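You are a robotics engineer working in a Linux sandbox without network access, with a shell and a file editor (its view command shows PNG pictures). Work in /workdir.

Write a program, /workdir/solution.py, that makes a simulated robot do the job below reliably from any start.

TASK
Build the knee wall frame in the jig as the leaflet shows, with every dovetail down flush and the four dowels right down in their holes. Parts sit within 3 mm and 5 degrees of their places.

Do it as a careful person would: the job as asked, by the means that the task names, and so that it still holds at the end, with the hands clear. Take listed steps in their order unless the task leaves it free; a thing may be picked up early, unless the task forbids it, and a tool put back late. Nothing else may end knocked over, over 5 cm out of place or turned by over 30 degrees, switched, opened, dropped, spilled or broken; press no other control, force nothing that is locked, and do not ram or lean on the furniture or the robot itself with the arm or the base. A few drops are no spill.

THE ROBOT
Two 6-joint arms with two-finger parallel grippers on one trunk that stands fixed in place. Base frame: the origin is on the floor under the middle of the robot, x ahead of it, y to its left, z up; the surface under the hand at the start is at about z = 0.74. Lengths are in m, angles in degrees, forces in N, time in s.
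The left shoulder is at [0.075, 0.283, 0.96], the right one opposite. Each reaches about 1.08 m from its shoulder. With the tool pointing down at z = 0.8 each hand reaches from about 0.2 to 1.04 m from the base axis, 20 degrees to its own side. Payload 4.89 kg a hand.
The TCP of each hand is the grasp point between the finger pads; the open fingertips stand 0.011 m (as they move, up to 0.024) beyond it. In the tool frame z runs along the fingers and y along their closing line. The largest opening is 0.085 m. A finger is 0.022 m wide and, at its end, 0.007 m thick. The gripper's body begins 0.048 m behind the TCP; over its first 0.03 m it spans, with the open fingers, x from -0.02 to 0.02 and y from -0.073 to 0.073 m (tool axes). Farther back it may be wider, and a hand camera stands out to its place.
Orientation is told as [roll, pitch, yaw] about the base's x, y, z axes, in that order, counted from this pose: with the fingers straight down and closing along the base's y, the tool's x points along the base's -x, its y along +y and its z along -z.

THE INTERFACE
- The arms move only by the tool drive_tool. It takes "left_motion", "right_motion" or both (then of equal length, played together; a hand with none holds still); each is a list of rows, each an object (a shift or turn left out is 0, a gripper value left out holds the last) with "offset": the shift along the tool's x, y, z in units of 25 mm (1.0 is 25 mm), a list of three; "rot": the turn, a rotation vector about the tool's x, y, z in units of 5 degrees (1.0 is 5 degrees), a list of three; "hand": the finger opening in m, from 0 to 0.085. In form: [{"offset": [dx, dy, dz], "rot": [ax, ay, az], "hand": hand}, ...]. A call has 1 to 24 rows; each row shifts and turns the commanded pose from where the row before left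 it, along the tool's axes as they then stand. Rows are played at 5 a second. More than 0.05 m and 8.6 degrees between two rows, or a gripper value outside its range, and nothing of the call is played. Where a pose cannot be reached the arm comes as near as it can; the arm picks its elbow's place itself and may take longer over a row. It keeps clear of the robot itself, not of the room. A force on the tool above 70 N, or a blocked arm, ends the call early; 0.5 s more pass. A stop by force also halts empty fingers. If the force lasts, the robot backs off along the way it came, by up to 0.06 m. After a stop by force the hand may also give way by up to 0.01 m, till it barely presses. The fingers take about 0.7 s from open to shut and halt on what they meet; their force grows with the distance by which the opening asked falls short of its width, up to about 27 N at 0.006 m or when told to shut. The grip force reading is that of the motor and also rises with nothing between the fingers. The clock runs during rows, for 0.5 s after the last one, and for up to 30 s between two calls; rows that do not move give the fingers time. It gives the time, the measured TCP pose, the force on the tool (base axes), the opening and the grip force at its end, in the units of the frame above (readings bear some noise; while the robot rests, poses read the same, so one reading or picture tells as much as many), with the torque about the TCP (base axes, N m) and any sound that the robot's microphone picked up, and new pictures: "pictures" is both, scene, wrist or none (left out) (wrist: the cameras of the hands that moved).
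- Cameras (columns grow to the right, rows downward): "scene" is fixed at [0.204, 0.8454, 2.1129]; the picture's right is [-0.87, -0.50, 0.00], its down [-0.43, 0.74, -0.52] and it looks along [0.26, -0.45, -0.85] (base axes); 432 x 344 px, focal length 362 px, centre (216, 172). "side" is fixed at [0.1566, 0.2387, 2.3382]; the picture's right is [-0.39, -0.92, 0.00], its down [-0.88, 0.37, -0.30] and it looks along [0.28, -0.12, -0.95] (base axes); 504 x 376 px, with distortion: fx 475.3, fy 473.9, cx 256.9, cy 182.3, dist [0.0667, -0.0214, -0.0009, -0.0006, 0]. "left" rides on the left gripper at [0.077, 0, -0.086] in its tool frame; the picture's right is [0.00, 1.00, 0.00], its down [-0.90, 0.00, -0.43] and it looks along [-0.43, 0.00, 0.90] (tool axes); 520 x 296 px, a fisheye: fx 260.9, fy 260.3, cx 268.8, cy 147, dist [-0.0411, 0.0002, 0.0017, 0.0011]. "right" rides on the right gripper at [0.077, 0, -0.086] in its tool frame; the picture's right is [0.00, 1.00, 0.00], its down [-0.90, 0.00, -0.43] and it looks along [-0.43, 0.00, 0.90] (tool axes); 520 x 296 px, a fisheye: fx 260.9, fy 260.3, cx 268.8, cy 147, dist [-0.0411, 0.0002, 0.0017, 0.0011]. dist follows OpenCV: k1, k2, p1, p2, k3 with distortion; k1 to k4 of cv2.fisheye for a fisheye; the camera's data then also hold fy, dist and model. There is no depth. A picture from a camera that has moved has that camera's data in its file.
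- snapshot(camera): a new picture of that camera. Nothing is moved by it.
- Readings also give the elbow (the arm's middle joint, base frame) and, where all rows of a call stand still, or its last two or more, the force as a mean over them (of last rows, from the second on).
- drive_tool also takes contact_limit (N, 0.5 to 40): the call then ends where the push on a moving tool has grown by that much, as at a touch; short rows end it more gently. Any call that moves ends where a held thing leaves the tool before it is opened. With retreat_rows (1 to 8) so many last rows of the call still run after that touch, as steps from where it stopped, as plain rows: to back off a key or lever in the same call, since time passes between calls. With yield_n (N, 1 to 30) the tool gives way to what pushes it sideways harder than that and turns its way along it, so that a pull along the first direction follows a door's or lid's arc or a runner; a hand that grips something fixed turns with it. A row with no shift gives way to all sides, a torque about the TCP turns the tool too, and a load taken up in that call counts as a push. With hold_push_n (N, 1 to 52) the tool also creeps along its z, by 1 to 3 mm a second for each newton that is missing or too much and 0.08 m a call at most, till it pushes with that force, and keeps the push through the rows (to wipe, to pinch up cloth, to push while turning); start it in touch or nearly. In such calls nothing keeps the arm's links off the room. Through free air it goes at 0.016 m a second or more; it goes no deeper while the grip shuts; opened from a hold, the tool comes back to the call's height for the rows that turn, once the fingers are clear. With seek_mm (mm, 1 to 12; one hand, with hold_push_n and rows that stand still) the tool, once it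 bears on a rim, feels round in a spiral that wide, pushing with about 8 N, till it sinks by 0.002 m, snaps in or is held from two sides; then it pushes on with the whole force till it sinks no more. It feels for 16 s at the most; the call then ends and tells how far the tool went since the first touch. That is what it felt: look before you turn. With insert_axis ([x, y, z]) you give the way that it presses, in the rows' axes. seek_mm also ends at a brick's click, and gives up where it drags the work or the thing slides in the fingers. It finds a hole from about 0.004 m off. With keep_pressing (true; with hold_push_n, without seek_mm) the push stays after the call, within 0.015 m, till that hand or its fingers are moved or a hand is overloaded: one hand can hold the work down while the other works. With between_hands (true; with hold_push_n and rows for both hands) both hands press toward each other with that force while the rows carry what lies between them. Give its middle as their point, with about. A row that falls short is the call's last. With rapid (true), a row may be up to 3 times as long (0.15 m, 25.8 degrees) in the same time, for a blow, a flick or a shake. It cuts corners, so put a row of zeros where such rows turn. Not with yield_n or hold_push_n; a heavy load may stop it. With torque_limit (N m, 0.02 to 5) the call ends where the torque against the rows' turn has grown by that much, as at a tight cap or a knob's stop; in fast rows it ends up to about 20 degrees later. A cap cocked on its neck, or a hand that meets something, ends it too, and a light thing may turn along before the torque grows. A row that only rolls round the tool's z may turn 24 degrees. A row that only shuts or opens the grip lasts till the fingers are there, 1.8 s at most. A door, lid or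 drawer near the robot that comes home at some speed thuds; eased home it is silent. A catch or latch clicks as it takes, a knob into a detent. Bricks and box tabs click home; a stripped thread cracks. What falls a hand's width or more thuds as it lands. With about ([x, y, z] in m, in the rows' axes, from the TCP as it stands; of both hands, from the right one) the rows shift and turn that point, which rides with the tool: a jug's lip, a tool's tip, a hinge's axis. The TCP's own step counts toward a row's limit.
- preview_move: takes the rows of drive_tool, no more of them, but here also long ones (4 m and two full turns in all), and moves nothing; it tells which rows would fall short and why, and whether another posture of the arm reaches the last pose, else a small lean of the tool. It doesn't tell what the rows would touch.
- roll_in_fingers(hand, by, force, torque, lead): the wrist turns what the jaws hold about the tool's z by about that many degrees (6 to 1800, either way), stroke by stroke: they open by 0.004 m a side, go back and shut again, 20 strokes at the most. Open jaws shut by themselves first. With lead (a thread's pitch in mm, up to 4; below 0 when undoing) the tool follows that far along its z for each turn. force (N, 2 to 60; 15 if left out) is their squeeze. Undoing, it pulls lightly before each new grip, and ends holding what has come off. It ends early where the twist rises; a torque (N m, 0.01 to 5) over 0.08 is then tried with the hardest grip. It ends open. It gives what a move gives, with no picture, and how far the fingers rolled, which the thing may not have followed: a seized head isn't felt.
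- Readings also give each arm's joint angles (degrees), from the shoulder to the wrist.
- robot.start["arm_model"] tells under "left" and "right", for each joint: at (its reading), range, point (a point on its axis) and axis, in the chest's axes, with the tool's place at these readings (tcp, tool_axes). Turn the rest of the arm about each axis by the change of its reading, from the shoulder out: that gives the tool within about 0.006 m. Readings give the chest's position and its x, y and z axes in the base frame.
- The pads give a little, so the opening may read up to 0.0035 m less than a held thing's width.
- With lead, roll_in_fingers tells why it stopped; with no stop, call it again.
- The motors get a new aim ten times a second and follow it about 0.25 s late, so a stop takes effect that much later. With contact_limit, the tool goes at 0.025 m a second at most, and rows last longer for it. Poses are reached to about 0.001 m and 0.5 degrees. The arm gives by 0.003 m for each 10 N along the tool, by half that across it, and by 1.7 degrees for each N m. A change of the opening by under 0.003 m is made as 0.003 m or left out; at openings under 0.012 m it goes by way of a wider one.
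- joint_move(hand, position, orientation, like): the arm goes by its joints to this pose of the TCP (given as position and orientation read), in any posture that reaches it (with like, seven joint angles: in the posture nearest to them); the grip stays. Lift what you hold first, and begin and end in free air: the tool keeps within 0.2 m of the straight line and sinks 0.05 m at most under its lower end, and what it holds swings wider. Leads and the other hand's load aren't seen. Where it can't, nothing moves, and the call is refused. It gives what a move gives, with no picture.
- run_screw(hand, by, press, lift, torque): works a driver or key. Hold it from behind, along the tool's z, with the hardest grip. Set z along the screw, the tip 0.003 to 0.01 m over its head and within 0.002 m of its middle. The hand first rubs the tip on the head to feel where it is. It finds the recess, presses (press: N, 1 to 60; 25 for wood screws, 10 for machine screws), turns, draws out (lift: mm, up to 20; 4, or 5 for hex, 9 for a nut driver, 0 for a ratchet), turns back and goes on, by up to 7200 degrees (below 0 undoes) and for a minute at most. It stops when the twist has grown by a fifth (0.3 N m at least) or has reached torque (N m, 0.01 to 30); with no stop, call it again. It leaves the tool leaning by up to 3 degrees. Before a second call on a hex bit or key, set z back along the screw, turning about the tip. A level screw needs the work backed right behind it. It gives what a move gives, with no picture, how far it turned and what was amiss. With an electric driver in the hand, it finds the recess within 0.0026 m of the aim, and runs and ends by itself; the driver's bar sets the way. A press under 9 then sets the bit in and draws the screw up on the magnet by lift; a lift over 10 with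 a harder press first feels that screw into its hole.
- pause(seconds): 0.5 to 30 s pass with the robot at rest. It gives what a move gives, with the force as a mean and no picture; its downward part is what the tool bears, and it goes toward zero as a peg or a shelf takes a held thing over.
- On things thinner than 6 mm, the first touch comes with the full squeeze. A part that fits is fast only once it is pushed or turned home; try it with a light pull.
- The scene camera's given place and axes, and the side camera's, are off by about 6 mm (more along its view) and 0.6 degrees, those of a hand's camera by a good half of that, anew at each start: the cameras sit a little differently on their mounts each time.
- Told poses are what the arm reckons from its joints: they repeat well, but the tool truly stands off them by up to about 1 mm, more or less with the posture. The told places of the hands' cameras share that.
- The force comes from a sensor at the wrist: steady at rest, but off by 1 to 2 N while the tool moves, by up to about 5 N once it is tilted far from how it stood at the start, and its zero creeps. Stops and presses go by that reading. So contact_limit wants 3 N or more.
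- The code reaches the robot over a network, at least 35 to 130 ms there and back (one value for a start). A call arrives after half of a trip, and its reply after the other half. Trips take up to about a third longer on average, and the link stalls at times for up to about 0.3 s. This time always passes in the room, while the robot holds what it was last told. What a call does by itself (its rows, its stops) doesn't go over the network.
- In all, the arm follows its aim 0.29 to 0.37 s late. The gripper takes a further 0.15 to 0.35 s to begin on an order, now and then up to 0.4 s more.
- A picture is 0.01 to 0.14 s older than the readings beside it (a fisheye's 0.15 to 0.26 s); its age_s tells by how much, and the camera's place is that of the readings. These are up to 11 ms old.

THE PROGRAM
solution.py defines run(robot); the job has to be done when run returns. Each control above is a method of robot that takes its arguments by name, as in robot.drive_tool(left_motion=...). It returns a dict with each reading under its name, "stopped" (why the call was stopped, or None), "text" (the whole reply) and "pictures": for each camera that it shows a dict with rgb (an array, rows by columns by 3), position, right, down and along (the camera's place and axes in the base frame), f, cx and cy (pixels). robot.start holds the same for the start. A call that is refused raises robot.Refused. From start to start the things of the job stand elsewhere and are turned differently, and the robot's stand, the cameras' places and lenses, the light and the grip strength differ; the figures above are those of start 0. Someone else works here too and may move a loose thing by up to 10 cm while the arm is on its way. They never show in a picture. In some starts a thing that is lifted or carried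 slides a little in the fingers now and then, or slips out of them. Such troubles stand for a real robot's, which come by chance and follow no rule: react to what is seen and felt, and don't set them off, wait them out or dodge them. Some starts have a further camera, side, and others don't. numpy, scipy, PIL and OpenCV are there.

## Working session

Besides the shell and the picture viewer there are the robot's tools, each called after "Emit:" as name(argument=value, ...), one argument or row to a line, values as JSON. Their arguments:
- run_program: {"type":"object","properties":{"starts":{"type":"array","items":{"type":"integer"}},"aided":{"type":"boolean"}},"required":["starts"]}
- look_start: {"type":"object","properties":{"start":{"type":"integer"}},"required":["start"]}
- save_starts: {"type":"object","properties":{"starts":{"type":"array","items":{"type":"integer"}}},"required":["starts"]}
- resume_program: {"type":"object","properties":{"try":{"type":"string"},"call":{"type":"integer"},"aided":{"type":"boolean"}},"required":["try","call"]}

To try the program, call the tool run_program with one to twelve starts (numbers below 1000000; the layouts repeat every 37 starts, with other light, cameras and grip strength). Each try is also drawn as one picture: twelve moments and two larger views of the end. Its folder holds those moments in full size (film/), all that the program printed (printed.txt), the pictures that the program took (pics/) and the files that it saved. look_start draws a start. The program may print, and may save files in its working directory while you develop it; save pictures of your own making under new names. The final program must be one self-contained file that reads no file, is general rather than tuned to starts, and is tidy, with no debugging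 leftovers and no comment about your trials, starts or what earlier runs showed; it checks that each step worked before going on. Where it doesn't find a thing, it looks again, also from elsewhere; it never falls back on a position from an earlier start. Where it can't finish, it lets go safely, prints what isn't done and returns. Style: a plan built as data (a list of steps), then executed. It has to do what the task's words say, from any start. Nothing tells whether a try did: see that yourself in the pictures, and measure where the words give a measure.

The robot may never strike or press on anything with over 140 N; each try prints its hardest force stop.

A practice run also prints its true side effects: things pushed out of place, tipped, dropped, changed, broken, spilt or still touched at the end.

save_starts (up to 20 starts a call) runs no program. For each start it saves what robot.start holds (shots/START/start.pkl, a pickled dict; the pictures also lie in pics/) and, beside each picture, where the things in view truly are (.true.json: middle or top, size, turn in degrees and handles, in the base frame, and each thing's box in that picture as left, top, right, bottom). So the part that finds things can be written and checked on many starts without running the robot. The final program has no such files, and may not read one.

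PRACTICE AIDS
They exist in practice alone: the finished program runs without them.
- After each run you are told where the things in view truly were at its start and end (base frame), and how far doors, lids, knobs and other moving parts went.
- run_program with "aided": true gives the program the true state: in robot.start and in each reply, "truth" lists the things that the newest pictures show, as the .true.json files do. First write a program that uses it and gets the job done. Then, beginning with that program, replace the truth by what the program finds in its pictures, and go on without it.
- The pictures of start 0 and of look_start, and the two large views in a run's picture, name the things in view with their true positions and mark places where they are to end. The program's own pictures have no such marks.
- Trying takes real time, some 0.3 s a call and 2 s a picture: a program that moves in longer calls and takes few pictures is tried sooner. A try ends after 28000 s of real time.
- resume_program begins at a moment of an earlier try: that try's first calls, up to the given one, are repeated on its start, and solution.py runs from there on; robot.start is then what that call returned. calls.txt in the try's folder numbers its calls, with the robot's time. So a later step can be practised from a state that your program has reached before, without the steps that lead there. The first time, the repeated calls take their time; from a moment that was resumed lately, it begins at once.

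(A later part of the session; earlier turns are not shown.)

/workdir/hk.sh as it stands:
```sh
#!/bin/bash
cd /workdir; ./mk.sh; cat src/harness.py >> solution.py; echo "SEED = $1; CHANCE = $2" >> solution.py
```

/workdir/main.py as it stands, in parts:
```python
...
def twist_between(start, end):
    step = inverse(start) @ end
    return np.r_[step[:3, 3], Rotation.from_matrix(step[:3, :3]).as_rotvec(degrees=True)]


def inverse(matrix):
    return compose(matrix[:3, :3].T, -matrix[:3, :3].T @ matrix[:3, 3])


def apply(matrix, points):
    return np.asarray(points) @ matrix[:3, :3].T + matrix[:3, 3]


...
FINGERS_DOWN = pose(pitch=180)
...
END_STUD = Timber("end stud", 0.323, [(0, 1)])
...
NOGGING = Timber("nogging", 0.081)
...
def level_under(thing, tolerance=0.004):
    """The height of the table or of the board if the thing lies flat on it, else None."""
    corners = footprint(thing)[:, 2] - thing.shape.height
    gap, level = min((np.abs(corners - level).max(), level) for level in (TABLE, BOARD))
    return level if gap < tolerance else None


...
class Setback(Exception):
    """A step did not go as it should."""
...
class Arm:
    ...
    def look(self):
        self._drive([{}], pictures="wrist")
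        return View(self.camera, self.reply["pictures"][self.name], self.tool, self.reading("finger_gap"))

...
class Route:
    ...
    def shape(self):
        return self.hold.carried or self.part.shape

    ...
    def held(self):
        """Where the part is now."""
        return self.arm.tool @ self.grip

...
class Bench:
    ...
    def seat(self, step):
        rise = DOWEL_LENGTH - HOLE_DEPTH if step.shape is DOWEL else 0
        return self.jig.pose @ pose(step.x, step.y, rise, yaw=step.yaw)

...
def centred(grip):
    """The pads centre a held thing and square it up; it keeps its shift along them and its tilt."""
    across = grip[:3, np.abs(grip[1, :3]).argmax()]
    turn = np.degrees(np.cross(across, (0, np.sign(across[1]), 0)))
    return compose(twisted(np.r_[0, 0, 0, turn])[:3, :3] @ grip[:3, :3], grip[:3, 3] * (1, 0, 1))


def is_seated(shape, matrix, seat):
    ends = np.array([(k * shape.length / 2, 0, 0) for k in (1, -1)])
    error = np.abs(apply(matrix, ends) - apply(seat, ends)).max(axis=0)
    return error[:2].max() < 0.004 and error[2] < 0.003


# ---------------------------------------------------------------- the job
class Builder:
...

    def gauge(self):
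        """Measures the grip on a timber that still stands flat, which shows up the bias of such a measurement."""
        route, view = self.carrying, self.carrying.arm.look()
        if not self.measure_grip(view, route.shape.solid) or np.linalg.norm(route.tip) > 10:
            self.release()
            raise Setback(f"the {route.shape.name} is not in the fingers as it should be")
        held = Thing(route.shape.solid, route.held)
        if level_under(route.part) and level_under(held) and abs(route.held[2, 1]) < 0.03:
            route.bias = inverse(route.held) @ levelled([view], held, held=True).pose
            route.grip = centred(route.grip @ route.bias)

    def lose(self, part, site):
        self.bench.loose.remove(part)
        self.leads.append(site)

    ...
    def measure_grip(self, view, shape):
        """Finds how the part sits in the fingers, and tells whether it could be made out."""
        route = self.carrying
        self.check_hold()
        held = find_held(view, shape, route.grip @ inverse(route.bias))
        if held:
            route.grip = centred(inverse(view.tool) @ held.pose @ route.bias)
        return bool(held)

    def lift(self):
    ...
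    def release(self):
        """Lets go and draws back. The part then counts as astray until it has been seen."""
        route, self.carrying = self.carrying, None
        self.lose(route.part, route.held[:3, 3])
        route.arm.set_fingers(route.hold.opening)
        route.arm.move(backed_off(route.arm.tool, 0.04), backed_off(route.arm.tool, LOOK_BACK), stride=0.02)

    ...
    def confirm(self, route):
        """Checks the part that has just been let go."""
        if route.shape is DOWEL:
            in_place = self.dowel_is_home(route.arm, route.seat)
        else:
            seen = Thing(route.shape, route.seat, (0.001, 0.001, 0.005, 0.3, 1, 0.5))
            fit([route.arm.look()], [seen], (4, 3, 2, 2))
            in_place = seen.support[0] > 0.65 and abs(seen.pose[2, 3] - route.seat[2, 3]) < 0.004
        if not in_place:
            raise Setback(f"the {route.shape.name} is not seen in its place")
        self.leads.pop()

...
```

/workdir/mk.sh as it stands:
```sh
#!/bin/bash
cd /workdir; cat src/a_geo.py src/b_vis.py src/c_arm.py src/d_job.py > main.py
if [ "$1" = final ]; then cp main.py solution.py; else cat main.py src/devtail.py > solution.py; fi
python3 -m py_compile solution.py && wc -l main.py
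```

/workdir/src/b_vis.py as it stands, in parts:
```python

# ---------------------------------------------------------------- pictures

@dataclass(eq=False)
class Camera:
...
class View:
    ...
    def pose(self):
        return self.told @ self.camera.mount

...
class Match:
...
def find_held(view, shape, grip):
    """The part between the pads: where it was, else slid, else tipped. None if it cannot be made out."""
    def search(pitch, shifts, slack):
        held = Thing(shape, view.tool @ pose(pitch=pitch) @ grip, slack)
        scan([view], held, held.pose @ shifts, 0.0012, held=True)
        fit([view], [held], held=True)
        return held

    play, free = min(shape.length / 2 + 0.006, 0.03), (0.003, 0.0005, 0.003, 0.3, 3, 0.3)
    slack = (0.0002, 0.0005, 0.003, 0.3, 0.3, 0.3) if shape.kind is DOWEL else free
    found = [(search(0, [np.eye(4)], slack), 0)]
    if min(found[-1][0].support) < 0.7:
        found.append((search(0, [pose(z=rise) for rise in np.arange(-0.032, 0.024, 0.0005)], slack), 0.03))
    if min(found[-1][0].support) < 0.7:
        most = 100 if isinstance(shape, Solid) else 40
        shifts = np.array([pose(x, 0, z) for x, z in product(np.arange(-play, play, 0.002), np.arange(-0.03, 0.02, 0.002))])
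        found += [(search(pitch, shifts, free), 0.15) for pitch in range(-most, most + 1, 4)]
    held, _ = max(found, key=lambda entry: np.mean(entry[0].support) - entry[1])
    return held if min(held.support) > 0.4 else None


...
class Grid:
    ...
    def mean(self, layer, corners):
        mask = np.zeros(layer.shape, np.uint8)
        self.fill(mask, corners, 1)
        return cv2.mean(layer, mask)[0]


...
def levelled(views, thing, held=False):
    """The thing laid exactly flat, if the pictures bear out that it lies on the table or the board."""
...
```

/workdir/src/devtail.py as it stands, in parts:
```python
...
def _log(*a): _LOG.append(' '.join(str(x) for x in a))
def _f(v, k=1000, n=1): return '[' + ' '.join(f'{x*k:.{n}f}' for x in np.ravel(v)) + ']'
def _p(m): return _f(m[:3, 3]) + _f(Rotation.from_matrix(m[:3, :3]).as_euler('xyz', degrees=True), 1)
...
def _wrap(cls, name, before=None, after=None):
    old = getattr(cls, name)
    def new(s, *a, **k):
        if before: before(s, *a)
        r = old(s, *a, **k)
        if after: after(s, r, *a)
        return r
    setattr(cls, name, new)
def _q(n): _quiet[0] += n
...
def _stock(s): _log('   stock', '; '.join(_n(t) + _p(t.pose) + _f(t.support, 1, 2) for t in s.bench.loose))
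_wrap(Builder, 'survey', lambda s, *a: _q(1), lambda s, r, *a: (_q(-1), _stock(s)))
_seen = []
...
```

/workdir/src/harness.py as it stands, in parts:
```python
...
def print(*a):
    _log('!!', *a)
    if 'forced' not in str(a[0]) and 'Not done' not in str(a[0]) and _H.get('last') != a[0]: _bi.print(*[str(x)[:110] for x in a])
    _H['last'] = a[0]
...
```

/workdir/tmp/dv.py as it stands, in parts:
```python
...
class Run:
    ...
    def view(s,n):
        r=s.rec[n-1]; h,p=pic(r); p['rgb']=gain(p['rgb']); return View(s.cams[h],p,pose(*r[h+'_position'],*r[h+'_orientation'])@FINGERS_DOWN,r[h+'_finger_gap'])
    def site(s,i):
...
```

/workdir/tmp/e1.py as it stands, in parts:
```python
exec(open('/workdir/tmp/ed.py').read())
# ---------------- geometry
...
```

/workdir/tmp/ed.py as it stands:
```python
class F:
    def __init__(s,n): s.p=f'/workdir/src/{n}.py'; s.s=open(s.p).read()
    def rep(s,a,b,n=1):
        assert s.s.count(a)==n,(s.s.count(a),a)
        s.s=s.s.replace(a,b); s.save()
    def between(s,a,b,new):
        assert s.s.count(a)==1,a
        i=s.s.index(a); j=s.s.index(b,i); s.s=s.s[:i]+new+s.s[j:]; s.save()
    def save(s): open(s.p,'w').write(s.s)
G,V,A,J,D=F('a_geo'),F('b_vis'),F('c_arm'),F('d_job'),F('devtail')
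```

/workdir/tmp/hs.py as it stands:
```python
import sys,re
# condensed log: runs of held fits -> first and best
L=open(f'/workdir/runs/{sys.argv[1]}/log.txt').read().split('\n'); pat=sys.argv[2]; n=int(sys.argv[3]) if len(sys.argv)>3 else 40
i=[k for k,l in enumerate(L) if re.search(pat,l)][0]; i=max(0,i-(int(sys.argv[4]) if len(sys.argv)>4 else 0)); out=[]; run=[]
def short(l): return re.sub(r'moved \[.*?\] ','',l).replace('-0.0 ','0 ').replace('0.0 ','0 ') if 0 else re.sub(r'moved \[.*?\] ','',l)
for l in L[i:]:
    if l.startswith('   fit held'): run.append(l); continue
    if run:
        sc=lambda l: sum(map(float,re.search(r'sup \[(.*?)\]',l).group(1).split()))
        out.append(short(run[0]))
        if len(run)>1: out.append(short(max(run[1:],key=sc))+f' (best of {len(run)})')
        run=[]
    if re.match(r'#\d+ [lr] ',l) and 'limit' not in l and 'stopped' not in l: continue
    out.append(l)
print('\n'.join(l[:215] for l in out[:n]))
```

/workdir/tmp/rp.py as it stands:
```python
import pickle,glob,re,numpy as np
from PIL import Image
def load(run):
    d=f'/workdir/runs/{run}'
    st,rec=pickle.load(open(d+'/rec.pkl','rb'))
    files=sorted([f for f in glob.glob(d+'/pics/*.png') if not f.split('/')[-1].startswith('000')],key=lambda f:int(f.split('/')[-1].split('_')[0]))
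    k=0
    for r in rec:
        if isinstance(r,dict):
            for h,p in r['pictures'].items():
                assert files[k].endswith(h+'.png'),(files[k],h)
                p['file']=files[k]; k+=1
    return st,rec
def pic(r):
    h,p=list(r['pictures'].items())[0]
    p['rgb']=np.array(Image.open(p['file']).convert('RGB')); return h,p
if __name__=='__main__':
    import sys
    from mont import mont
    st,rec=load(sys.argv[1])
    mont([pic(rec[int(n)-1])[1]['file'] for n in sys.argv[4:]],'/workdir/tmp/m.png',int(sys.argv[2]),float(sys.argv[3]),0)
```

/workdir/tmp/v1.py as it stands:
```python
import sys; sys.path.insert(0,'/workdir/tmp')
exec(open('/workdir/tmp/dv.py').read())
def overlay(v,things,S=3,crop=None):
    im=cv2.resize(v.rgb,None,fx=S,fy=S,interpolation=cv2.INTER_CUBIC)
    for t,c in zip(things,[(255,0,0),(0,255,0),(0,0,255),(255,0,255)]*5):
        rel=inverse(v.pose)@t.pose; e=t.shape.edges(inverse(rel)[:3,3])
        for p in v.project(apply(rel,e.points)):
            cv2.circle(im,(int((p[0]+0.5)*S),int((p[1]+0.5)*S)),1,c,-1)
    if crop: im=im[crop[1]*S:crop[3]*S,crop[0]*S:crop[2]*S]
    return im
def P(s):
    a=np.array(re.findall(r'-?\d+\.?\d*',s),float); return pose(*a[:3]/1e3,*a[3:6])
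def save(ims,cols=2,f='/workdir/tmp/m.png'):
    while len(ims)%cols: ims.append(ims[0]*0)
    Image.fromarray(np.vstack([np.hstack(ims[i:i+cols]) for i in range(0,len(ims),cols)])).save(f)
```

View /workdir/tmp/m.png

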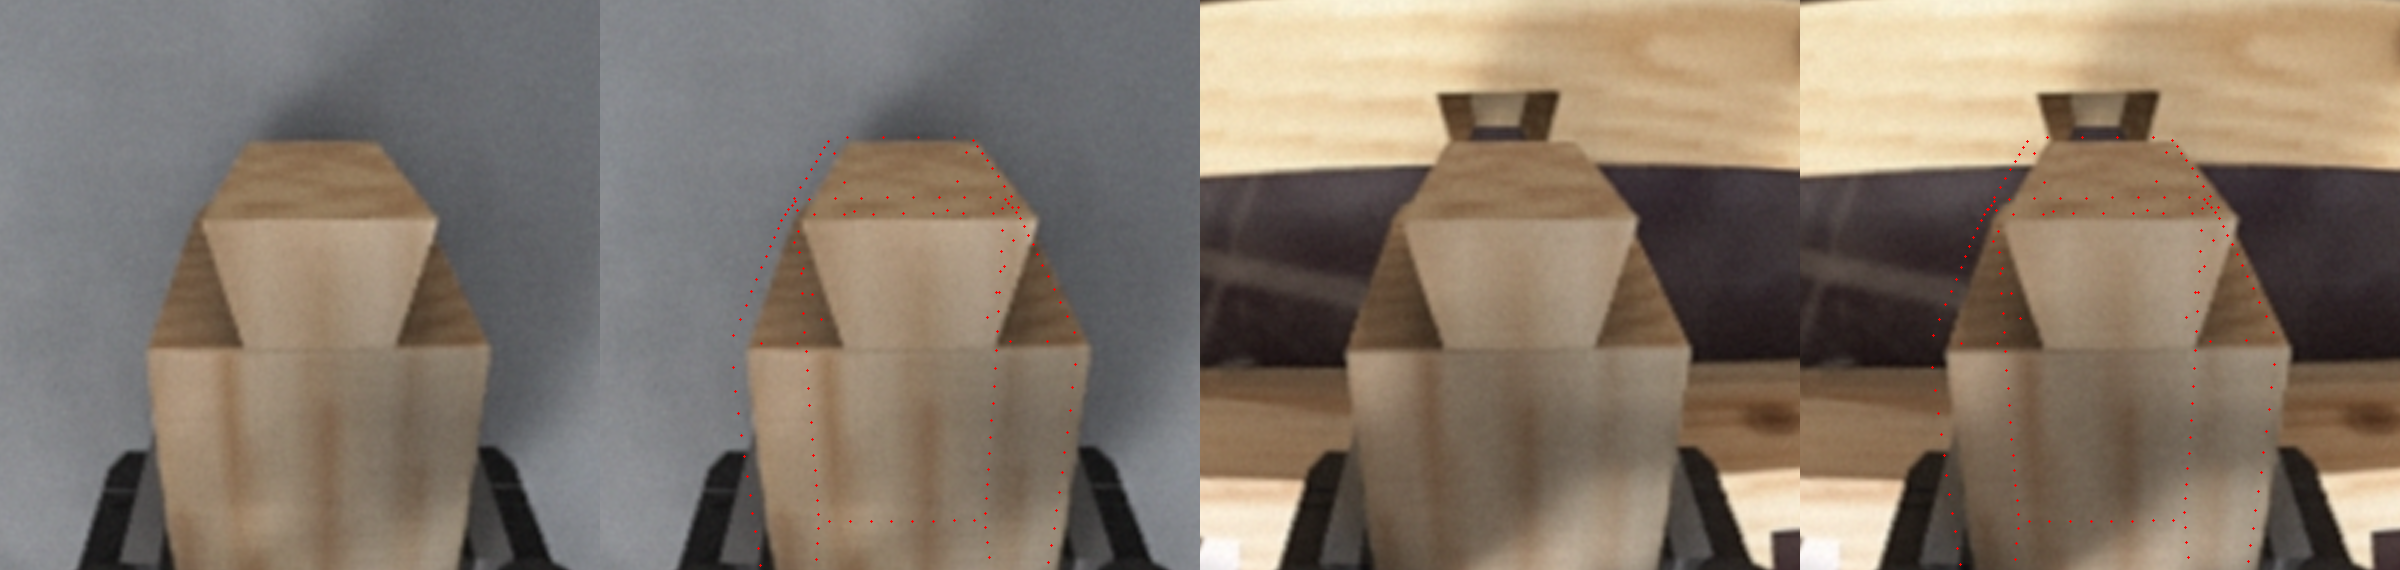

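```bash
cd /workdir; python3 - <<'E'
exec(open('/workdir/tmp/ed.py').read())
J.between("    def gauge(self):","    def lose(",'''    def gauge(self):
        """Measures the grip on a timber that still stands flat, which shows up the bias of such a measurement."""
        route, view = self.carrying, self.carrying.arm.look()
        seen = self.measure_grip(view, route.shape.solid)
        if not seen or np.linalg.norm(route.tip) > 10:
            self.release()
            raise Setback(f"the {route.shape.name} is not in the fingers as it should be")
        if level_under(route.part) and level_under(seen) and abs(route.held[2, 1]) < 0.03:
            route.grip = centred(inverse(view.tool) @ levelled([view], seen, held=True).pose)
        route.bias = inverse(seen.pose) @ route.held

''')
J.rep('''"""Finds how the part sits in the fingers, and tells whether it could be made out."""''','''"""Finds how the part sits in the fingers; returns it as it is seen, or None if it cannot be made out."""''')
J.rep("        return bool(held)\n","        return held\n")
V.rep("found = [(search(0, [np.eye(4)], slack), 0)]","found = [(search(0, [pose(y=aside) for aside in np.linspace(-0.002, 0.002, 9)], slack), 0)]")
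D.rep("""_wrap(Builder, 'survey',""","""_find_held = find_held
def find_held(view, shape, grip):
    _q(1); t = _find_held(view, shape, grip); _q(-1)
    _log('   held', type(shape).__name__, *(('moved', _f(twist_between(view.tool @ grip, t.pose) * [1e3, 1e3, 1e3, 1, 1, 1], 1, 1), 'sup', _f(t.support, 1, 2), _p(t.pose), 'tool', _p(inverse(view.tool) @ t.pose)) if t else ('NONE', _p(grip))))
    return t
_wrap(Builder, 'survey',""")
E
./mk.sh; python3 tmp/hs.py 017_start31 'plate did not go' 75 8 | cut -c1-170
```

```text
1944 main.py
   fit held wall plate sup [0.01 0.50] [444.1 112.0 920.0][178.6 80.0 88.3] tool [12.6 -0.5 -32.6][-1.4 -80.0 1.6]
#100 r t227 n14 [443.9 97.9 821.9] [0.1 -1.2 -90.0] F[-0.1 0.6 -2.6] T[-0.10 -0.04 0.02] g37.8 {'contact_limit': 11} stopped in row 14 (right hand): the force on the tool
#101 pic right [('wall ', [0.444, 0.099, 0.784], -90.0, 0)]
   fit held wall plate sup [0.77 0.99] [444.2 99.3 815.8][0.2 0.8 -89.8] tool [1.5 0.4 6.1][-179.8 -1.9 179.8]
#102 r t230 n4 [443.9 97.9 821.9] [-0.1 -1.2 -90.0] F[-1.1 0.0 -2.9] T[0.07 -0.12 0.00] g37.8 {'contact_limit': 11} stopped in row 4 (right hand): the force on the tool c
#103 pic right [('wall ', [0.444, 0.099, 0.784], -90.0, 0)]
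   fit held wall plate sup [0.76 0.99] [444.3 99.3 815.8][0.1 0.8 -89.8] tool [1.6 0.4 6.1][-179.8 -2.0 179.8]
!! Setback: the wall plate did not go right down.
== wall plate at (-0.181, +0.000) in the jig
#108 pic right [('wall ', [0.444, 0.099, 0.868], -90.0, 1)]
   fit held wall plate sup [0.81 0.99] [444.4 99.6 900.6][0.4 1.2 -89.7] tool [2.0 0.3 5.6][-179.8 -2.8 179.7]
#110 r t242 n14 [443.5 97.9 829.4] [0.0 -3.0 -90.0] F[-0.7 1.9 -2.8] T[-0.22 -0.15 0.00] g37.8 {'contact_limit': 11} stopped in row 11 (right hand): the force on the tool
#111 pic right [('wall ', [0.444, 0.097, 0.791], -90.0, 2)]
   fit held wall plate sup [0.73 0.99] [444.1 98.3 823.0][0.3 -0.9 -89.8] tool [1.0 0.6 6.4][-179.7 -2.1 179.8]
#112 r t244 n6 [443.6 98.2 829.2] [0.0 -2.8 -90.0] F[0.0 2.2 -4.3] T[-0.24 -0.06 -0.03] g37.8 {'contact_limit': 11} stopped in row 4 (right hand): the force on the tool c
#113 pic right [('wall ', [0.443, 0.098, 0.791], -90.0, 1)]
   fit held wall plate sup [0.77 0.99] [443.9 99.0 823.0][0.4 -0.4 -89.8] tool [1.2 0.6 6.6][-179.7 -2.3 179.8]
!! Setback: the wall plate did not go right down.
== wall plate at (-0.181, +0.000) in the jig
#118 pic right [('wall ', [0.444, 0.099, 0.867], -90.0, 1)]
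   fit held wall plate sup [0.82 0.99] [444.5 100.5 900.3][0.4 1.2 -89.6] tool [2.4 0.1 5.3][-179.8 -3.3 179.6]
#121 r t258 n14 [444.1 98.6 822.1] [0.1 -3.0 -90.0] F[-0.7 0.6 -1.4] T[0.05 -0.10 0.04] g37.8 {'contact_limit': 11} stopped in row 14 (right hand): the force on the tool 
#122 pic right [('wall ', [0.444, 0.099, 0.784], -90.0, 0)]
   fit held wall plate sup [0.78 0.99] [444.6 99.0 815.1][0.5 0.3 -89.9] tool [0.8 0.5 7.0][-179.7 -3.3 179.9]
#125 pic right [('wall ', [0.444, 0.099, 0.784], -90.0, 0)]
   fit  wall plate moved [0.62 0.82 2.06 -0.02 0.36 -0.02] sup [1.00 0.97] [444.6 99.5 817.0][-0.0 0.4 -90.0] 
== end stud at (+0.000, -0.221) in the jig
   route end s right cost 39 open 0.049 grip [-0.0 0.0 -12.0][180.0 0.0 180.0] grasp [682.1 -522.4 791.0][-0.0 -0.0 -8.4] seat [624.8 -120.9 815.0][0.0 -0.0 0.0]
#127 pic right [('end s', [0.682, -0.523, 0.772], 172.0, 0)]
   fit  end stud moved [-0.30 -0.21 0.00 0.00 0.00 0.06] sup [1.00 0.99] [681.7 -522.5 803.0][-0.0 -0.0 -8.3] 
#129 r t274 n10 [681.8 -522.8 791.1] [-0.2 0.3 -8.4] F[-0.6 0.0 0.1] T[0.01 -0.06 0.00] g49.5 {'contact_limit': 8} 
#131 pic right [('end s', [0.682, -0.523, 0.772], 172.0, 0)]
   fit held end stud sup [0.85 0.99] [683.0 -522.4 802.2][-0.1 0.1 -8.4] tool [-1.2 0.5 -11.1][-180.0 0.1 180.0]
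   fit held end stud sup [0.83 0.99] [682.3 -522.4 803.0][-0.0 -0.0 -8.4] tool [-0.5 0.4 -11.9][-179.9 0.2 180.0] (best of 2)
#135 pic right [('end s', [0.623, -0.121, 0.868], -180.0, 0)]
   fit held end stud sup [0.85 0.99] [623.4 -120.5 899.1][-0.2 -0.1 0.1] tool [-0.8 0.5 -11.6][-180.0 0.1 -180.0]
#138 r t294 n24 [624.9 -120.9 805.2] [-0.2 0.1 0.1] F[0.0 -0.3 -3.0] T[-0.02 -0.02 -0.07] g37.8 {'contact_limit': 11} 
#139 r t295 n3 [624.6 -120.9 802.9] [-0.2 0.1 0.1] F[-2.0 -3.3 4.8] T[-0.01 -0.37 -0.01] g37.8 {'contact_limit': 11} 
#140 pic right [('end s', [0.625, -0.121, 0.784], -180.0, 0)]
   fit held end stud sup [0.97 0.99] [625.8 -120.3 814.3][-0.2 0.1 0.1] tool [-1.2 0.5 -11.4][-180.0 0.0 180.0]
#143 pic right [('end s', [0.625, -0.121, 0.784], -180.0, 0)]
   fit  end stud moved [-0.38 0.09 3.83 -0.02 0.03 0.09] sup [1.00 0.62] [624.4 -120.8 818.8][-0.0 0.0 0.1] 
== end stud at (+0.000, +0.221) in the jig
   route end s left cost 18 open 0.049 grip [-0.0 0.0 -12.0][180.0 0.0 -0.0] grasp [614.7 613.0 791.0][-0.0 -0.0 2.0] seat [624.8 321.1 815.0][-0.0 0.0 -180.0]
#146 pic left [('end s', [0.615, 0.612, 0.772], 2.0, 0)]
   fit  end stud moved [-0.08 -0.23 -0.00 0.00 -0.00 -0.11] sup [1.00 0.99] [614.7 613.2 803.0][0.0 0.0 -178.1] 
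#149 l t315 n10 [614.5 612.4 792.0] [0.1 0.0 1.8] F[0.4 -0.5 -0.3] T[0.07 0.06 0.00] g49.1 {'contact_limit': 8} 
#151 pic left [('end s', [0.615, 0.612, 0.772], 2.0, 0)]
   fit held end stud sup [1.00 0.99] [615.2 613.9 802.6][-0.0 -0.1 -178.0] tool [-0.8 1.5 -10.6][-179.9 0.2 -0.1]
   fit held end stud sup [1.00 0.99] [614.9 613.8 803.0][0.0 0.0 -178.0] tool [-0.5 1.5 -11.0][-179.9 0.1 -0.1] (best of 2)
#155 pic left [('end s', [0.626, 0.321, 0.868], 0.0, 0)]
   fit held end stud sup [0.06 0.45] [626.8 319.0 899.1][0.1 -2.3 -179.9] tool [-1.6 -1.5 -10.2][179.9 2.6 0.0]
   fit held end stud sup [0.65 0.35] [619.9 319.4 908.5][0.1 2.2 179.7] tool [5.3 -1.1 -19.6][179.9 -1.9 0.5] (best of 53)
!! Setback: the end stud has shifted too far in the fingers.
== end stud at (+0.000, +0.221) in the jig
#158 pic left [('end s', [0.624, 0.321, 0.868], 0.0, 0)]
   fit held end stud sup [0.03 0.45] [625.5 319.4 899.2][-0.4 -2.6 -179.9] tool [-1.5 -1.7 -10.4][179.9 2.6 0.1]
   fit held end stud sup [0.68 0.32] [618.7 319.5 908.4][-0.4 1.4 179.8] tool [5.3 -1.4 -19.6][179.9 -1.4 0.4] (best of 53)
!! Setback: the end stud has shifted too far in the fingers.
== end stud at (+0.000, +0.221) in the jig
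#161 pic left [('end s', [0.625, 0.321, 0.869], 0.0, 0)]
   fit held end stud sup [0.06 0.45] [626.1 319.5 899.4][0.1 -1.5 179.5] tool [-2.3 -1.6 -9.7][179.9 1.7 0.2]
   fit held end stud sup [0.68 0.32] [618.5 320.0 909.3][0.1 2.0 179.3] tool [5.2 -1.2 -19.6][179.9 -1.8 0.4] (best of 53)
!! Setback: the end stud has shifted too far in the fingers.
#166 l t359 n24 [626.5 428.0 795.2] [0.1 0.0 -179.8] F[0.0 -0.4 -3.7] T[0.07 0.00 0.00] g37.8 {'contact_limit': 11} 
#167 l t360 n3 [626.5 428.0 792.3] [0.1 0.1 -179.7] F[0.2 0.4 5.5] T[-0.02 0.00 0.01] g37.8 {'contact_limit': 11} 
== end stud at (+0.000, +0.221) in the jig
   SITE [626.0 428.0 803.3]
#172 pic left [('end s', [0.626, 0.428, 0.772], -180.0, 0), ('jamb ', [0.639, 0.501, 0.772], 3.0, 0)]
#174 pic left [('end s', [0.626, 0.428, 0.772], -180.0, 0), ('jamb ', [0.639, 0.501, 0.772], 3.0, 0)]
#176 pic left [('end s', [0.626, 0.428, 0.772], -180.0, 0), ('jamb ', [0.639, 0.501, 0.772], 3.0, 0)]
#178 pic left [('end s', [0.626, 0.428, 0.772], -180.0, 0)]
#180 pic left [('end s', [0.626, 0.428, 0.772], -180.0, 0)]
#182 pic left [('end s', [0.626, 0.428, 0.772], -180.0, 0)]
#184 pic left [('end s', [0.626, 0.428, 0.772], -180.0, 0)]
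```

```bash
cd /workdir; python3 - <<'E'
import re,glob,numpy as np
for f in sorted(glob.glob('runs/01[27]_*/log.txt')):
    L=open(f).read().split('\n'); lat={'left':[],'right':[]}; conf=[]; h=None
    for k,l in enumerate(L):
        m=re.match(r'#\d+ pic (\w+)',l)
        if m: h=m.group(1)
        if l.startswith('   fit held') and 'dowel' not in l and L[k-1].startswith('#'):
            s=list(map(float,re.search(r'sup \[(.*?)\]',l).group(1).split()))
            if min(s)>0.75: lat[h].append(float(re.search(r'tool \[(.*?)\]',l).group(1).split()[1]))
        if l.startswith('   fit  ') and 'dowel' not in l and 'Hole' not in l and L[k+1].startswith('=='):
            conf.append(float(re.search(r'moved \[(.*?)\]',l).group(1).split()[2]))
    print(f[5:17],{k:(np.median(v).round(1) if v else None) for k,v in lat.items()},np.round(conf,1).tolist())
E
python3 tmp/hs.py 017_start31 'jamb stud cannot' 26 8 | cut -c1-170;  python3 tmp/hs.py 017_start3 'did not go' 14 60 | cut -c1-170 | tail -8
```

```text
012_start15/ {'left': np.float64(0.8), 'right': np.float64(0.4)} [1.3, 0.9, 1.2, 0.7, 0.4, 0.7, 0.1, 0.9, 0.3, 0.3, 0.6, 0.1]
012_start18/ {'left': np.float64(0.4), 'right': np.float64(0.6)} [3.0, 0.4, 1.1, 2.4, 0.4, 2.0, 0.5, 1.4, 0.3, -0.3, 1.8, 0.1]
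012_start19/ {'left': np.float64(1.3), 'right': np.float64(0.7)} [1.3, 0.3, 1.5, 1.4, 0.8, 1.0, 0.3, 0.9, 0.7, -0.2, 0.2, 0.4]
012_start20/ {'left': np.float64(0.2), 'right': np.float64(0.6)} [0.5, 1.0, 2.4, 0.5, 2.2, 0.6, 1.2, -0.0, -0.2, 0.7, 0.1, 1.7]
012_start21/ {'left': np.float64(0.8), 'right': np.float64(1.0)} [1.4, 1.0, 1.6, 1.0, 0.9, 1.7, 0.1, 0.0, 0.2, 0.2, 0.6, 0.5]
012_start22/ {'left': np.float64(1.6), 'right': None} [1.3]
012_start23/ {'left': np.float64(0.8), 'right': np.float64(0.3)} [2.6, -0.2, 3.0, -0.1, 1.6, 0.3, 1.7, 0.8, 1.2, -0.2, 0.3, 1.1]
012_start25/ {'left': np.float64(0.9), 'right': np.float64(0.9)} [1.7, 0.1, 1.4, 0.6, 0.7, 0.8, 0.3, 1.1, 0.7, 0.1, -0.0, 0.8]
017_start22/ {'left': np.float64(0.7), 'right': np.float64(0.4)} [0.5, 1.0, 1.3, -1.4, -1.3, 1.0, 1.8, -1.3, -0.0, -0.5, -0.5, -2.4]
017_start28/ {'left': np.float64(0.8), 'right': np.float64(0.6)} [1.2, 0.2, 1.4, 0.5, 0.1, -0.0, -0.6, -0.2, 0.5, 0.2, -0.1, -0.2]
017_start3/l {'left': np.float64(1.0), 'right': np.float64(0.3)} [2.3, 1.0, 2.6, 1.9, 2.2, 1.5, 0.8, 1.0, 0.5, 1.8, 0.6, 0.6]
017_start31/ {'left': np.float64(1.0), 'right': np.float64(0.5)} [2.1, 3.8, -0.0, 2.6, -0.1, 2.2, 0.0, 0.9, -0.2, -0.2, 2.3]
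017_start32/ {'left': np.float64(0.7), 'right': np.float64(0.4)} [1.4, -0.3, 0.8, 0.2, -0.2, -0.0, 1.1, 0.3, 0.8, -0.2, 0.2, -0.7]
017_start35/ {'left': np.float64(0.8), 'right': np.float64(0.5)} [2.2, 0.6, 2.9, 0.3, 2.6, 0.2, 0.8, 0.5, 0.2, 0.9, 0.3, 2.0]
   fit held jamb stud sup [0.19 0.29] [608.0 199.7 872.5][-0.2 10.1 0.0] tool [19.6 -0.9 -28.6][179.7 -10.7 180.0]
   fit held jamb stud sup [0.16 0.59] [603.9 200.0 876.9][-0.3 15.8 -0.1] tool [23.7 -0.5 -33.0][179.6 -16.4 -179.8] (best of 8)
!! Setback: the jamb stud cannot be made out over its place.
== jamb stud at (+0.000, +0.101) in the jig
#245 pic left [('jamb ', [0.628, 0.201, 0.866], 0.0, 8)]
   fit held jamb stud sup [0.45 0.35] [619.7 201.0 901.9][-0.6 -7.3 0.3] tool [8.0 -0.3 -15.9][179.7 6.5 179.8]
   fit held jamb stud sup [0.50 0.50] [597.9 200.0 906.4][-0.7 60.1 -0.3] tool [29.7 -1.3 -20.7][179.9 -60.9 179.8] (best of 53)
#247 l t530 n24 [630.9 200.9 845.5] [0.1 4.4 0.1] F[-0.5 -1.1 -2.8] T[0.17 -0.26 -0.04] g37.8 {'contact_limit': 11} stopped in row 12 (left hand): the force on the tool c
#248 pic left [('jamb ', [0.629, 0.201, 0.825], 0.0, 8)]
   fit held jamb stud sup [0.57 0.32] [620.7 199.6 864.1][-0.1 -5.9 0.3] tool [11.8 -1.1 -17.6][179.7 10.9 179.8]
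   fit held jamb stud sup [0.55 0.68] [623.5 200.8 859.6][-0.2 -5.0 0.5] tool [8.7 0.0 -13.4][179.6 10.0 179.6] (best of 23)
!! Setback: the jamb stud did not go right down.
== jamb stud at (+0.000, +0.101) in the jig
#253 pic left [('jamb ', [0.627, 0.201, 0.865], 0.0, 3)]
   fit held jamb stud sup [0.51 0.32] [621.7 200.5 903.9][-0.2 -1.2 0.3] tool [12.2 -0.9 -17.2][179.7 11.4 179.8]
   fit held jamb stud sup [0.18 0.90] [610.5 200.7 922.6][-0.3 23.9 0.2] tool [26.5 -0.6 -33.6][179.6 -13.7 179.9] (best of 53)
!! Setback: the jamb stud has shifted too far in the fingers.
#258 l t556 n24 [632.3 427.8 791.4] [-0.1 10.2 -0.3] F[-1.4 -1.1 4.9] T[0.11 0.51 -0.01] g37.8 {'contact_limit': 11} 
#259 l t557 n3 [632.3 427.8 791.4] [-0.1 10.0 -0.3] F[0.7 -1.3 -0.2] T[0.12 0.40 0.09] g37.8 {'contact_limit': 11} stopped in row 3 (left hand): the force on the tool cha
#260 l t559 n4 [632.3 427.8 791.5] [-0.1 10.0 -0.2] F[0.5 -0.9 -3.5] T[0.14 0.07 -0.03] g37.8 {'contact_limit': 11} stopped in row 4 (left hand): the force on the tool ch
== jamb stud at (+0.000, +0.101) in the jig
   SITE [625.6 427.8 806.6]
#264 pic left [('jamb ', [0.629, 0.428, 0.772], 0.0, 0)]
#266 pic left [('jamb ', [0.629, 0.428, 0.772], 0.0, 0)]
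#268 pic left [('jamb ', [0.629, 0.428, 0.772], 0.0, 0)]
#270 pic left [('jamb ', [0.629, 0.428, 0.772], 0.0, 0)]
   fit held hatch rail sup [0.82 0.86] [585.7 -55.5 853.5][0.4 -14.1 89.8] tool [5.7 0.9 -9.2][-179.7 13.2 -179.7] (best of 2)
!! Setback: the hatch rail did not go right down.
== hatch rail at (-0.088, +0.000) in the jig
#252 pic left [('hatch', [0.588, -0.051, 0.87], -90.0, 2)]
   fit held hatch rail sup [0.92 0.99] [586.1 -51.8 899.8][0.2 -1.5 90.3] tool [6.1 1.1 -9.6][-179.7 14.8 -180.0]
#254 l t564 n24 [586.7 -46.3 804.9] [0.1 14.8 90.1] F[1.7 0.1 -1.8] T[0.03 0.17 -0.10] g38.1 {'contact_limit': 11} 
#255 l t566 n3 [586.5 -46.4 801.9] [0.0 14.9 90.1] F[2.0 -0.9 5.2] T[0.13 0.16 -0.10] g38.1 {'contact_limit': 11} 
#256 pic left [('hatch', [0.587, -0.05, 0.783], -90.0, 0)]
```

```bash
cd /workdir; cat > tmp/h2.py <<'E'
exec(open('/workdir/tmp/dv.py').read())
import glob,pickle
for f in sorted(glob.glob('/workdir/runs/017_*/rec.pkl')):
    st,rec=pickle.load(open(f,'rb')); out={'left':[],'right':[]}; L=open(f.replace('rec.pkl','log.txt')).read()
    for n,r in enumerate(rec,1):
        if not isinstance(r,dict) or not r['pictures']: continue
        h=list(r['pictures'])[0]
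        if abs(r[h+'_finger_gap']-0.038)>0.002: continue
        T=pose(*r[h+'_position'],*r[h+'_orientation'])@FINGERS_DOWN
        c=[apply(inverse(T),t['centre']) for t in r.get('truth',[]) if np.linalg.norm(np.subtract(t['centre'],T[:3,3]))<0.04 and t['tilt']<1]
        m=re.search(rf'#{n} pic.*\n.*sup \[(.*?)\].*tool \[(.*?)\]',L)
        if c and m and min(map(float,m.group(1).split()))>0.7: out[h].append((c[0][1]*1e3,float(m.group(2).split()[1])))
    print(f[14:26],{h:(np.mean(v,axis=0).round(2).tolist(),np.std(v,axis=0).round(2).tolist(),len(v)) for h,v in out.items()})
E
python3 tmp/h2.py
```

```text
017_start22/ {'left': ([0.08, 0.73], [0.3, 0.39], 15), 'right': ([-0.27, 0.31], [0.79, 0.18], 17)}
017_start28/ {'left': ([-0.36, 0.69], [0.43, 0.44], 15), 'right': ([-0.01, 0.53], [0.34, 0.19], 21)}
017_start3/r {'left': ([0.31, 0.91], [0.44, 0.33], 14), 'right': ([-0.21, 0.32], [0.45, 0.12], 16)}
017_start31/ {'left': ([0.02, 0.92], [0.28, 0.45], 20), 'right': ([0.03, 0.66], [0.22, 0.21], 17)}
017_start32/ {'left': ([0.13, 0.91], [0.31, 0.45], 17), 'right': ([0.01, 0.37], [0.29, 0.22], 18)}
017_start35/ {'left': ([0.14, 0.8], [0.41, 0.24], 16), 'right': ([-0.01, 0.51], [0.36, 0.23], 16)}
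```

```bash
cd /workdir; python3 - <<'E'
exec(open('/workdir/tmp/ed.py').read())
J.between("def is_seated(","\n\n# ------",'''def is_seated(shape, matrix, seat):
    """Neither end can lie below its place, so a tilt counts only as far as the middle stands proud."""
    ends = np.array([(k * shape.length / 2, 0, 0) for k in (1, -1)])
    error = apply(matrix, ends) - apply(seat, ends)
    return np.abs(error[:, :2]).max() < 0.004 and min(np.abs(error[:, 2]).max(), abs(error[:, 2].sum())) < 0.003
''')
J.rep("abs(seen.pose[2, 3] - route.seat[2, 3]) < 0.004","abs(seen.pose[2, 3] - route.seat[2, 3]) < 0.006")
E
./mk.sh; cat > tmp/h3.py <<'E'
exec(open('/workdir/tmp/v1.py').read())
import time
def _p(m): return str((m[:3,3]*1e3).round(1))+str(Rotation.from_matrix(m[:3,:3]).as_euler('xyz',degrees=True).round(1))
for run,sh,g,ns in [('017_start22',NOGGING,'0 0 -12 180 0 0',(202,206,209,212)),('017_start31',END_STUD,'0 0 -12 180 0 0',(151,155,158,161)),('017_start22',NOGGING,'4 0 -4 180 -40 0',(182,186))]:
    R=Run(run); g=P(g)
    for n in ns:
        v=R.view(n); t0=time.time(); t=find_held(v,sh.solid,g); print(n,_p(inverse(v.tool)@t.pose),t.support.round(2),round(time.time()-t0,1))
        if n==ns[0]: g=inverse(v.tool)@t.pose
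E
python3 tmp/h3.py; python3 tmp/hs.py 017_start31 'jamb stud cannot' 14 45 | cut -c1-170
```

```text
1945 main.py
202 [ -0.8   1.5 -11.1][1.8e+02 0.0e+00 1.0e-01] [0.82 0.75] 0.0
206 [ -0.8   1.6 -11.2][180.   0.   0.] [0.86 0.8 ] 0.0
209 [ -0.8   1.5 -11.2][-1.8e+02  1.0e-01  1.0e-01] [0.84 0.83] 0.0
212 [ -0.7   1.6 -11.3][1.8e+02 2.0e-01 1.0e-01] [0.86 0.81] 0.0
151 [ -0.8   1.6 -10.6][-1.799e+02  2.000e-01 -1.000e-01] [1.   0.99] 0.0
155 [ -1.    1.5 -10.4][-1.798e+02 -0.000e+00 -1.000e-01] [0.97 0.99] 0.0
158 [ -1.2   1.2 -10.3][-1.798e+02 -0.000e+00 -1.000e-01] [0.93 0.99] 0.0
161 [ -1.2   1.5 -10.5][-1.798e+02 -1.000e-01 -1.000e-01] [0.96 0.99] 0.0
182 [ 3.8  0.6 -3.9][180.  -38.6   0. ] [0.92 0.99] 0.1
186 [ 4.2  0.5 -3.3][ 1.799e+02 -3.960e+01  1.000e-01] [0.88 0.66] 2.8
   fit held jamb stud sup [0.14 0.15] [657.1 199.7 903.5][0.3 27.3 0.3] tool [-32.5 -1.2 -16.1][179.9 -27.6 179.8]
   fit held jamb stud sup [0.50 0.50] [594.2 199.6 905.3][0.8 63.9 1.0] tool [30.3 -1.3 -18.3][179.9 -64.2 179.7] (best of 19)
#239 l t513 n24 [627.8 200.6 844.0] [0.2 -1.1 0.0] F[-0.6 -0.9 -2.2] T[0.12 -0.30 0.08] g37.8 {'contact_limit': 11} stopped in row 13 (left hand): the force on the tool c
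#240 pic left [('jamb ', [0.628, 0.201, 0.824], 0.0, 8)]
   fit held jamb stud sup [0.48 0.38] [620.3 200.5 859.5][-0.2 -6.4 0.3] tool [7.4 -0.1 -15.5][179.7 5.8 179.7]
   fit held jamb stud sup [0.59 0.32] [617.2 199.3 863.5][-0.2 -6.7 0.2] tool [10.5 -1.2 -19.5][179.7 6.1 179.8] (best of 23)
!! Setback: the jamb stud cannot be made out over its place.
== jamb stud at (+0.000, +0.101) in the jig
#245 pic left [('jamb ', [0.628, 0.201, 0.866], 0.0, 8)]
   fit held jamb stud sup [0.45 0.35] [619.7 201.0 901.9][-0.6 -7.3 0.3] tool [8.0 -0.3 -15.9][179.7 6.5 179.8]
   fit held jamb stud sup [0.50 0.50] [597.9 200.0 906.4][-0.7 60.1 -0.3] tool [29.7 -1.3 -20.7][179.9 -60.9 179.8] (best of 53)
#247 l t530 n24 [630.9 200.9 845.5] [0.1 4.4 0.1] F[-0.5 -1.1 -2.8] T[0.17 -0.26 -0.04] g37.8 {'contact_limit': 11} stopped in row 12 (left hand): the force on the tool c
#248 pic left [('jamb ', [0.629, 0.201, 0.825], 0.0, 8)]
   fit held jamb stud sup [0.57 0.32] [620.7 199.6 864.1][-0.1 -5.9 0.3] tool [11.8 -1.1 -17.6][179.7 10.9 179.8]
```

```bash
cd /workdir; ./hk.sh 1 "{DOWEL:0.7, None:0.15}"
```

```text
1945 main.py
```

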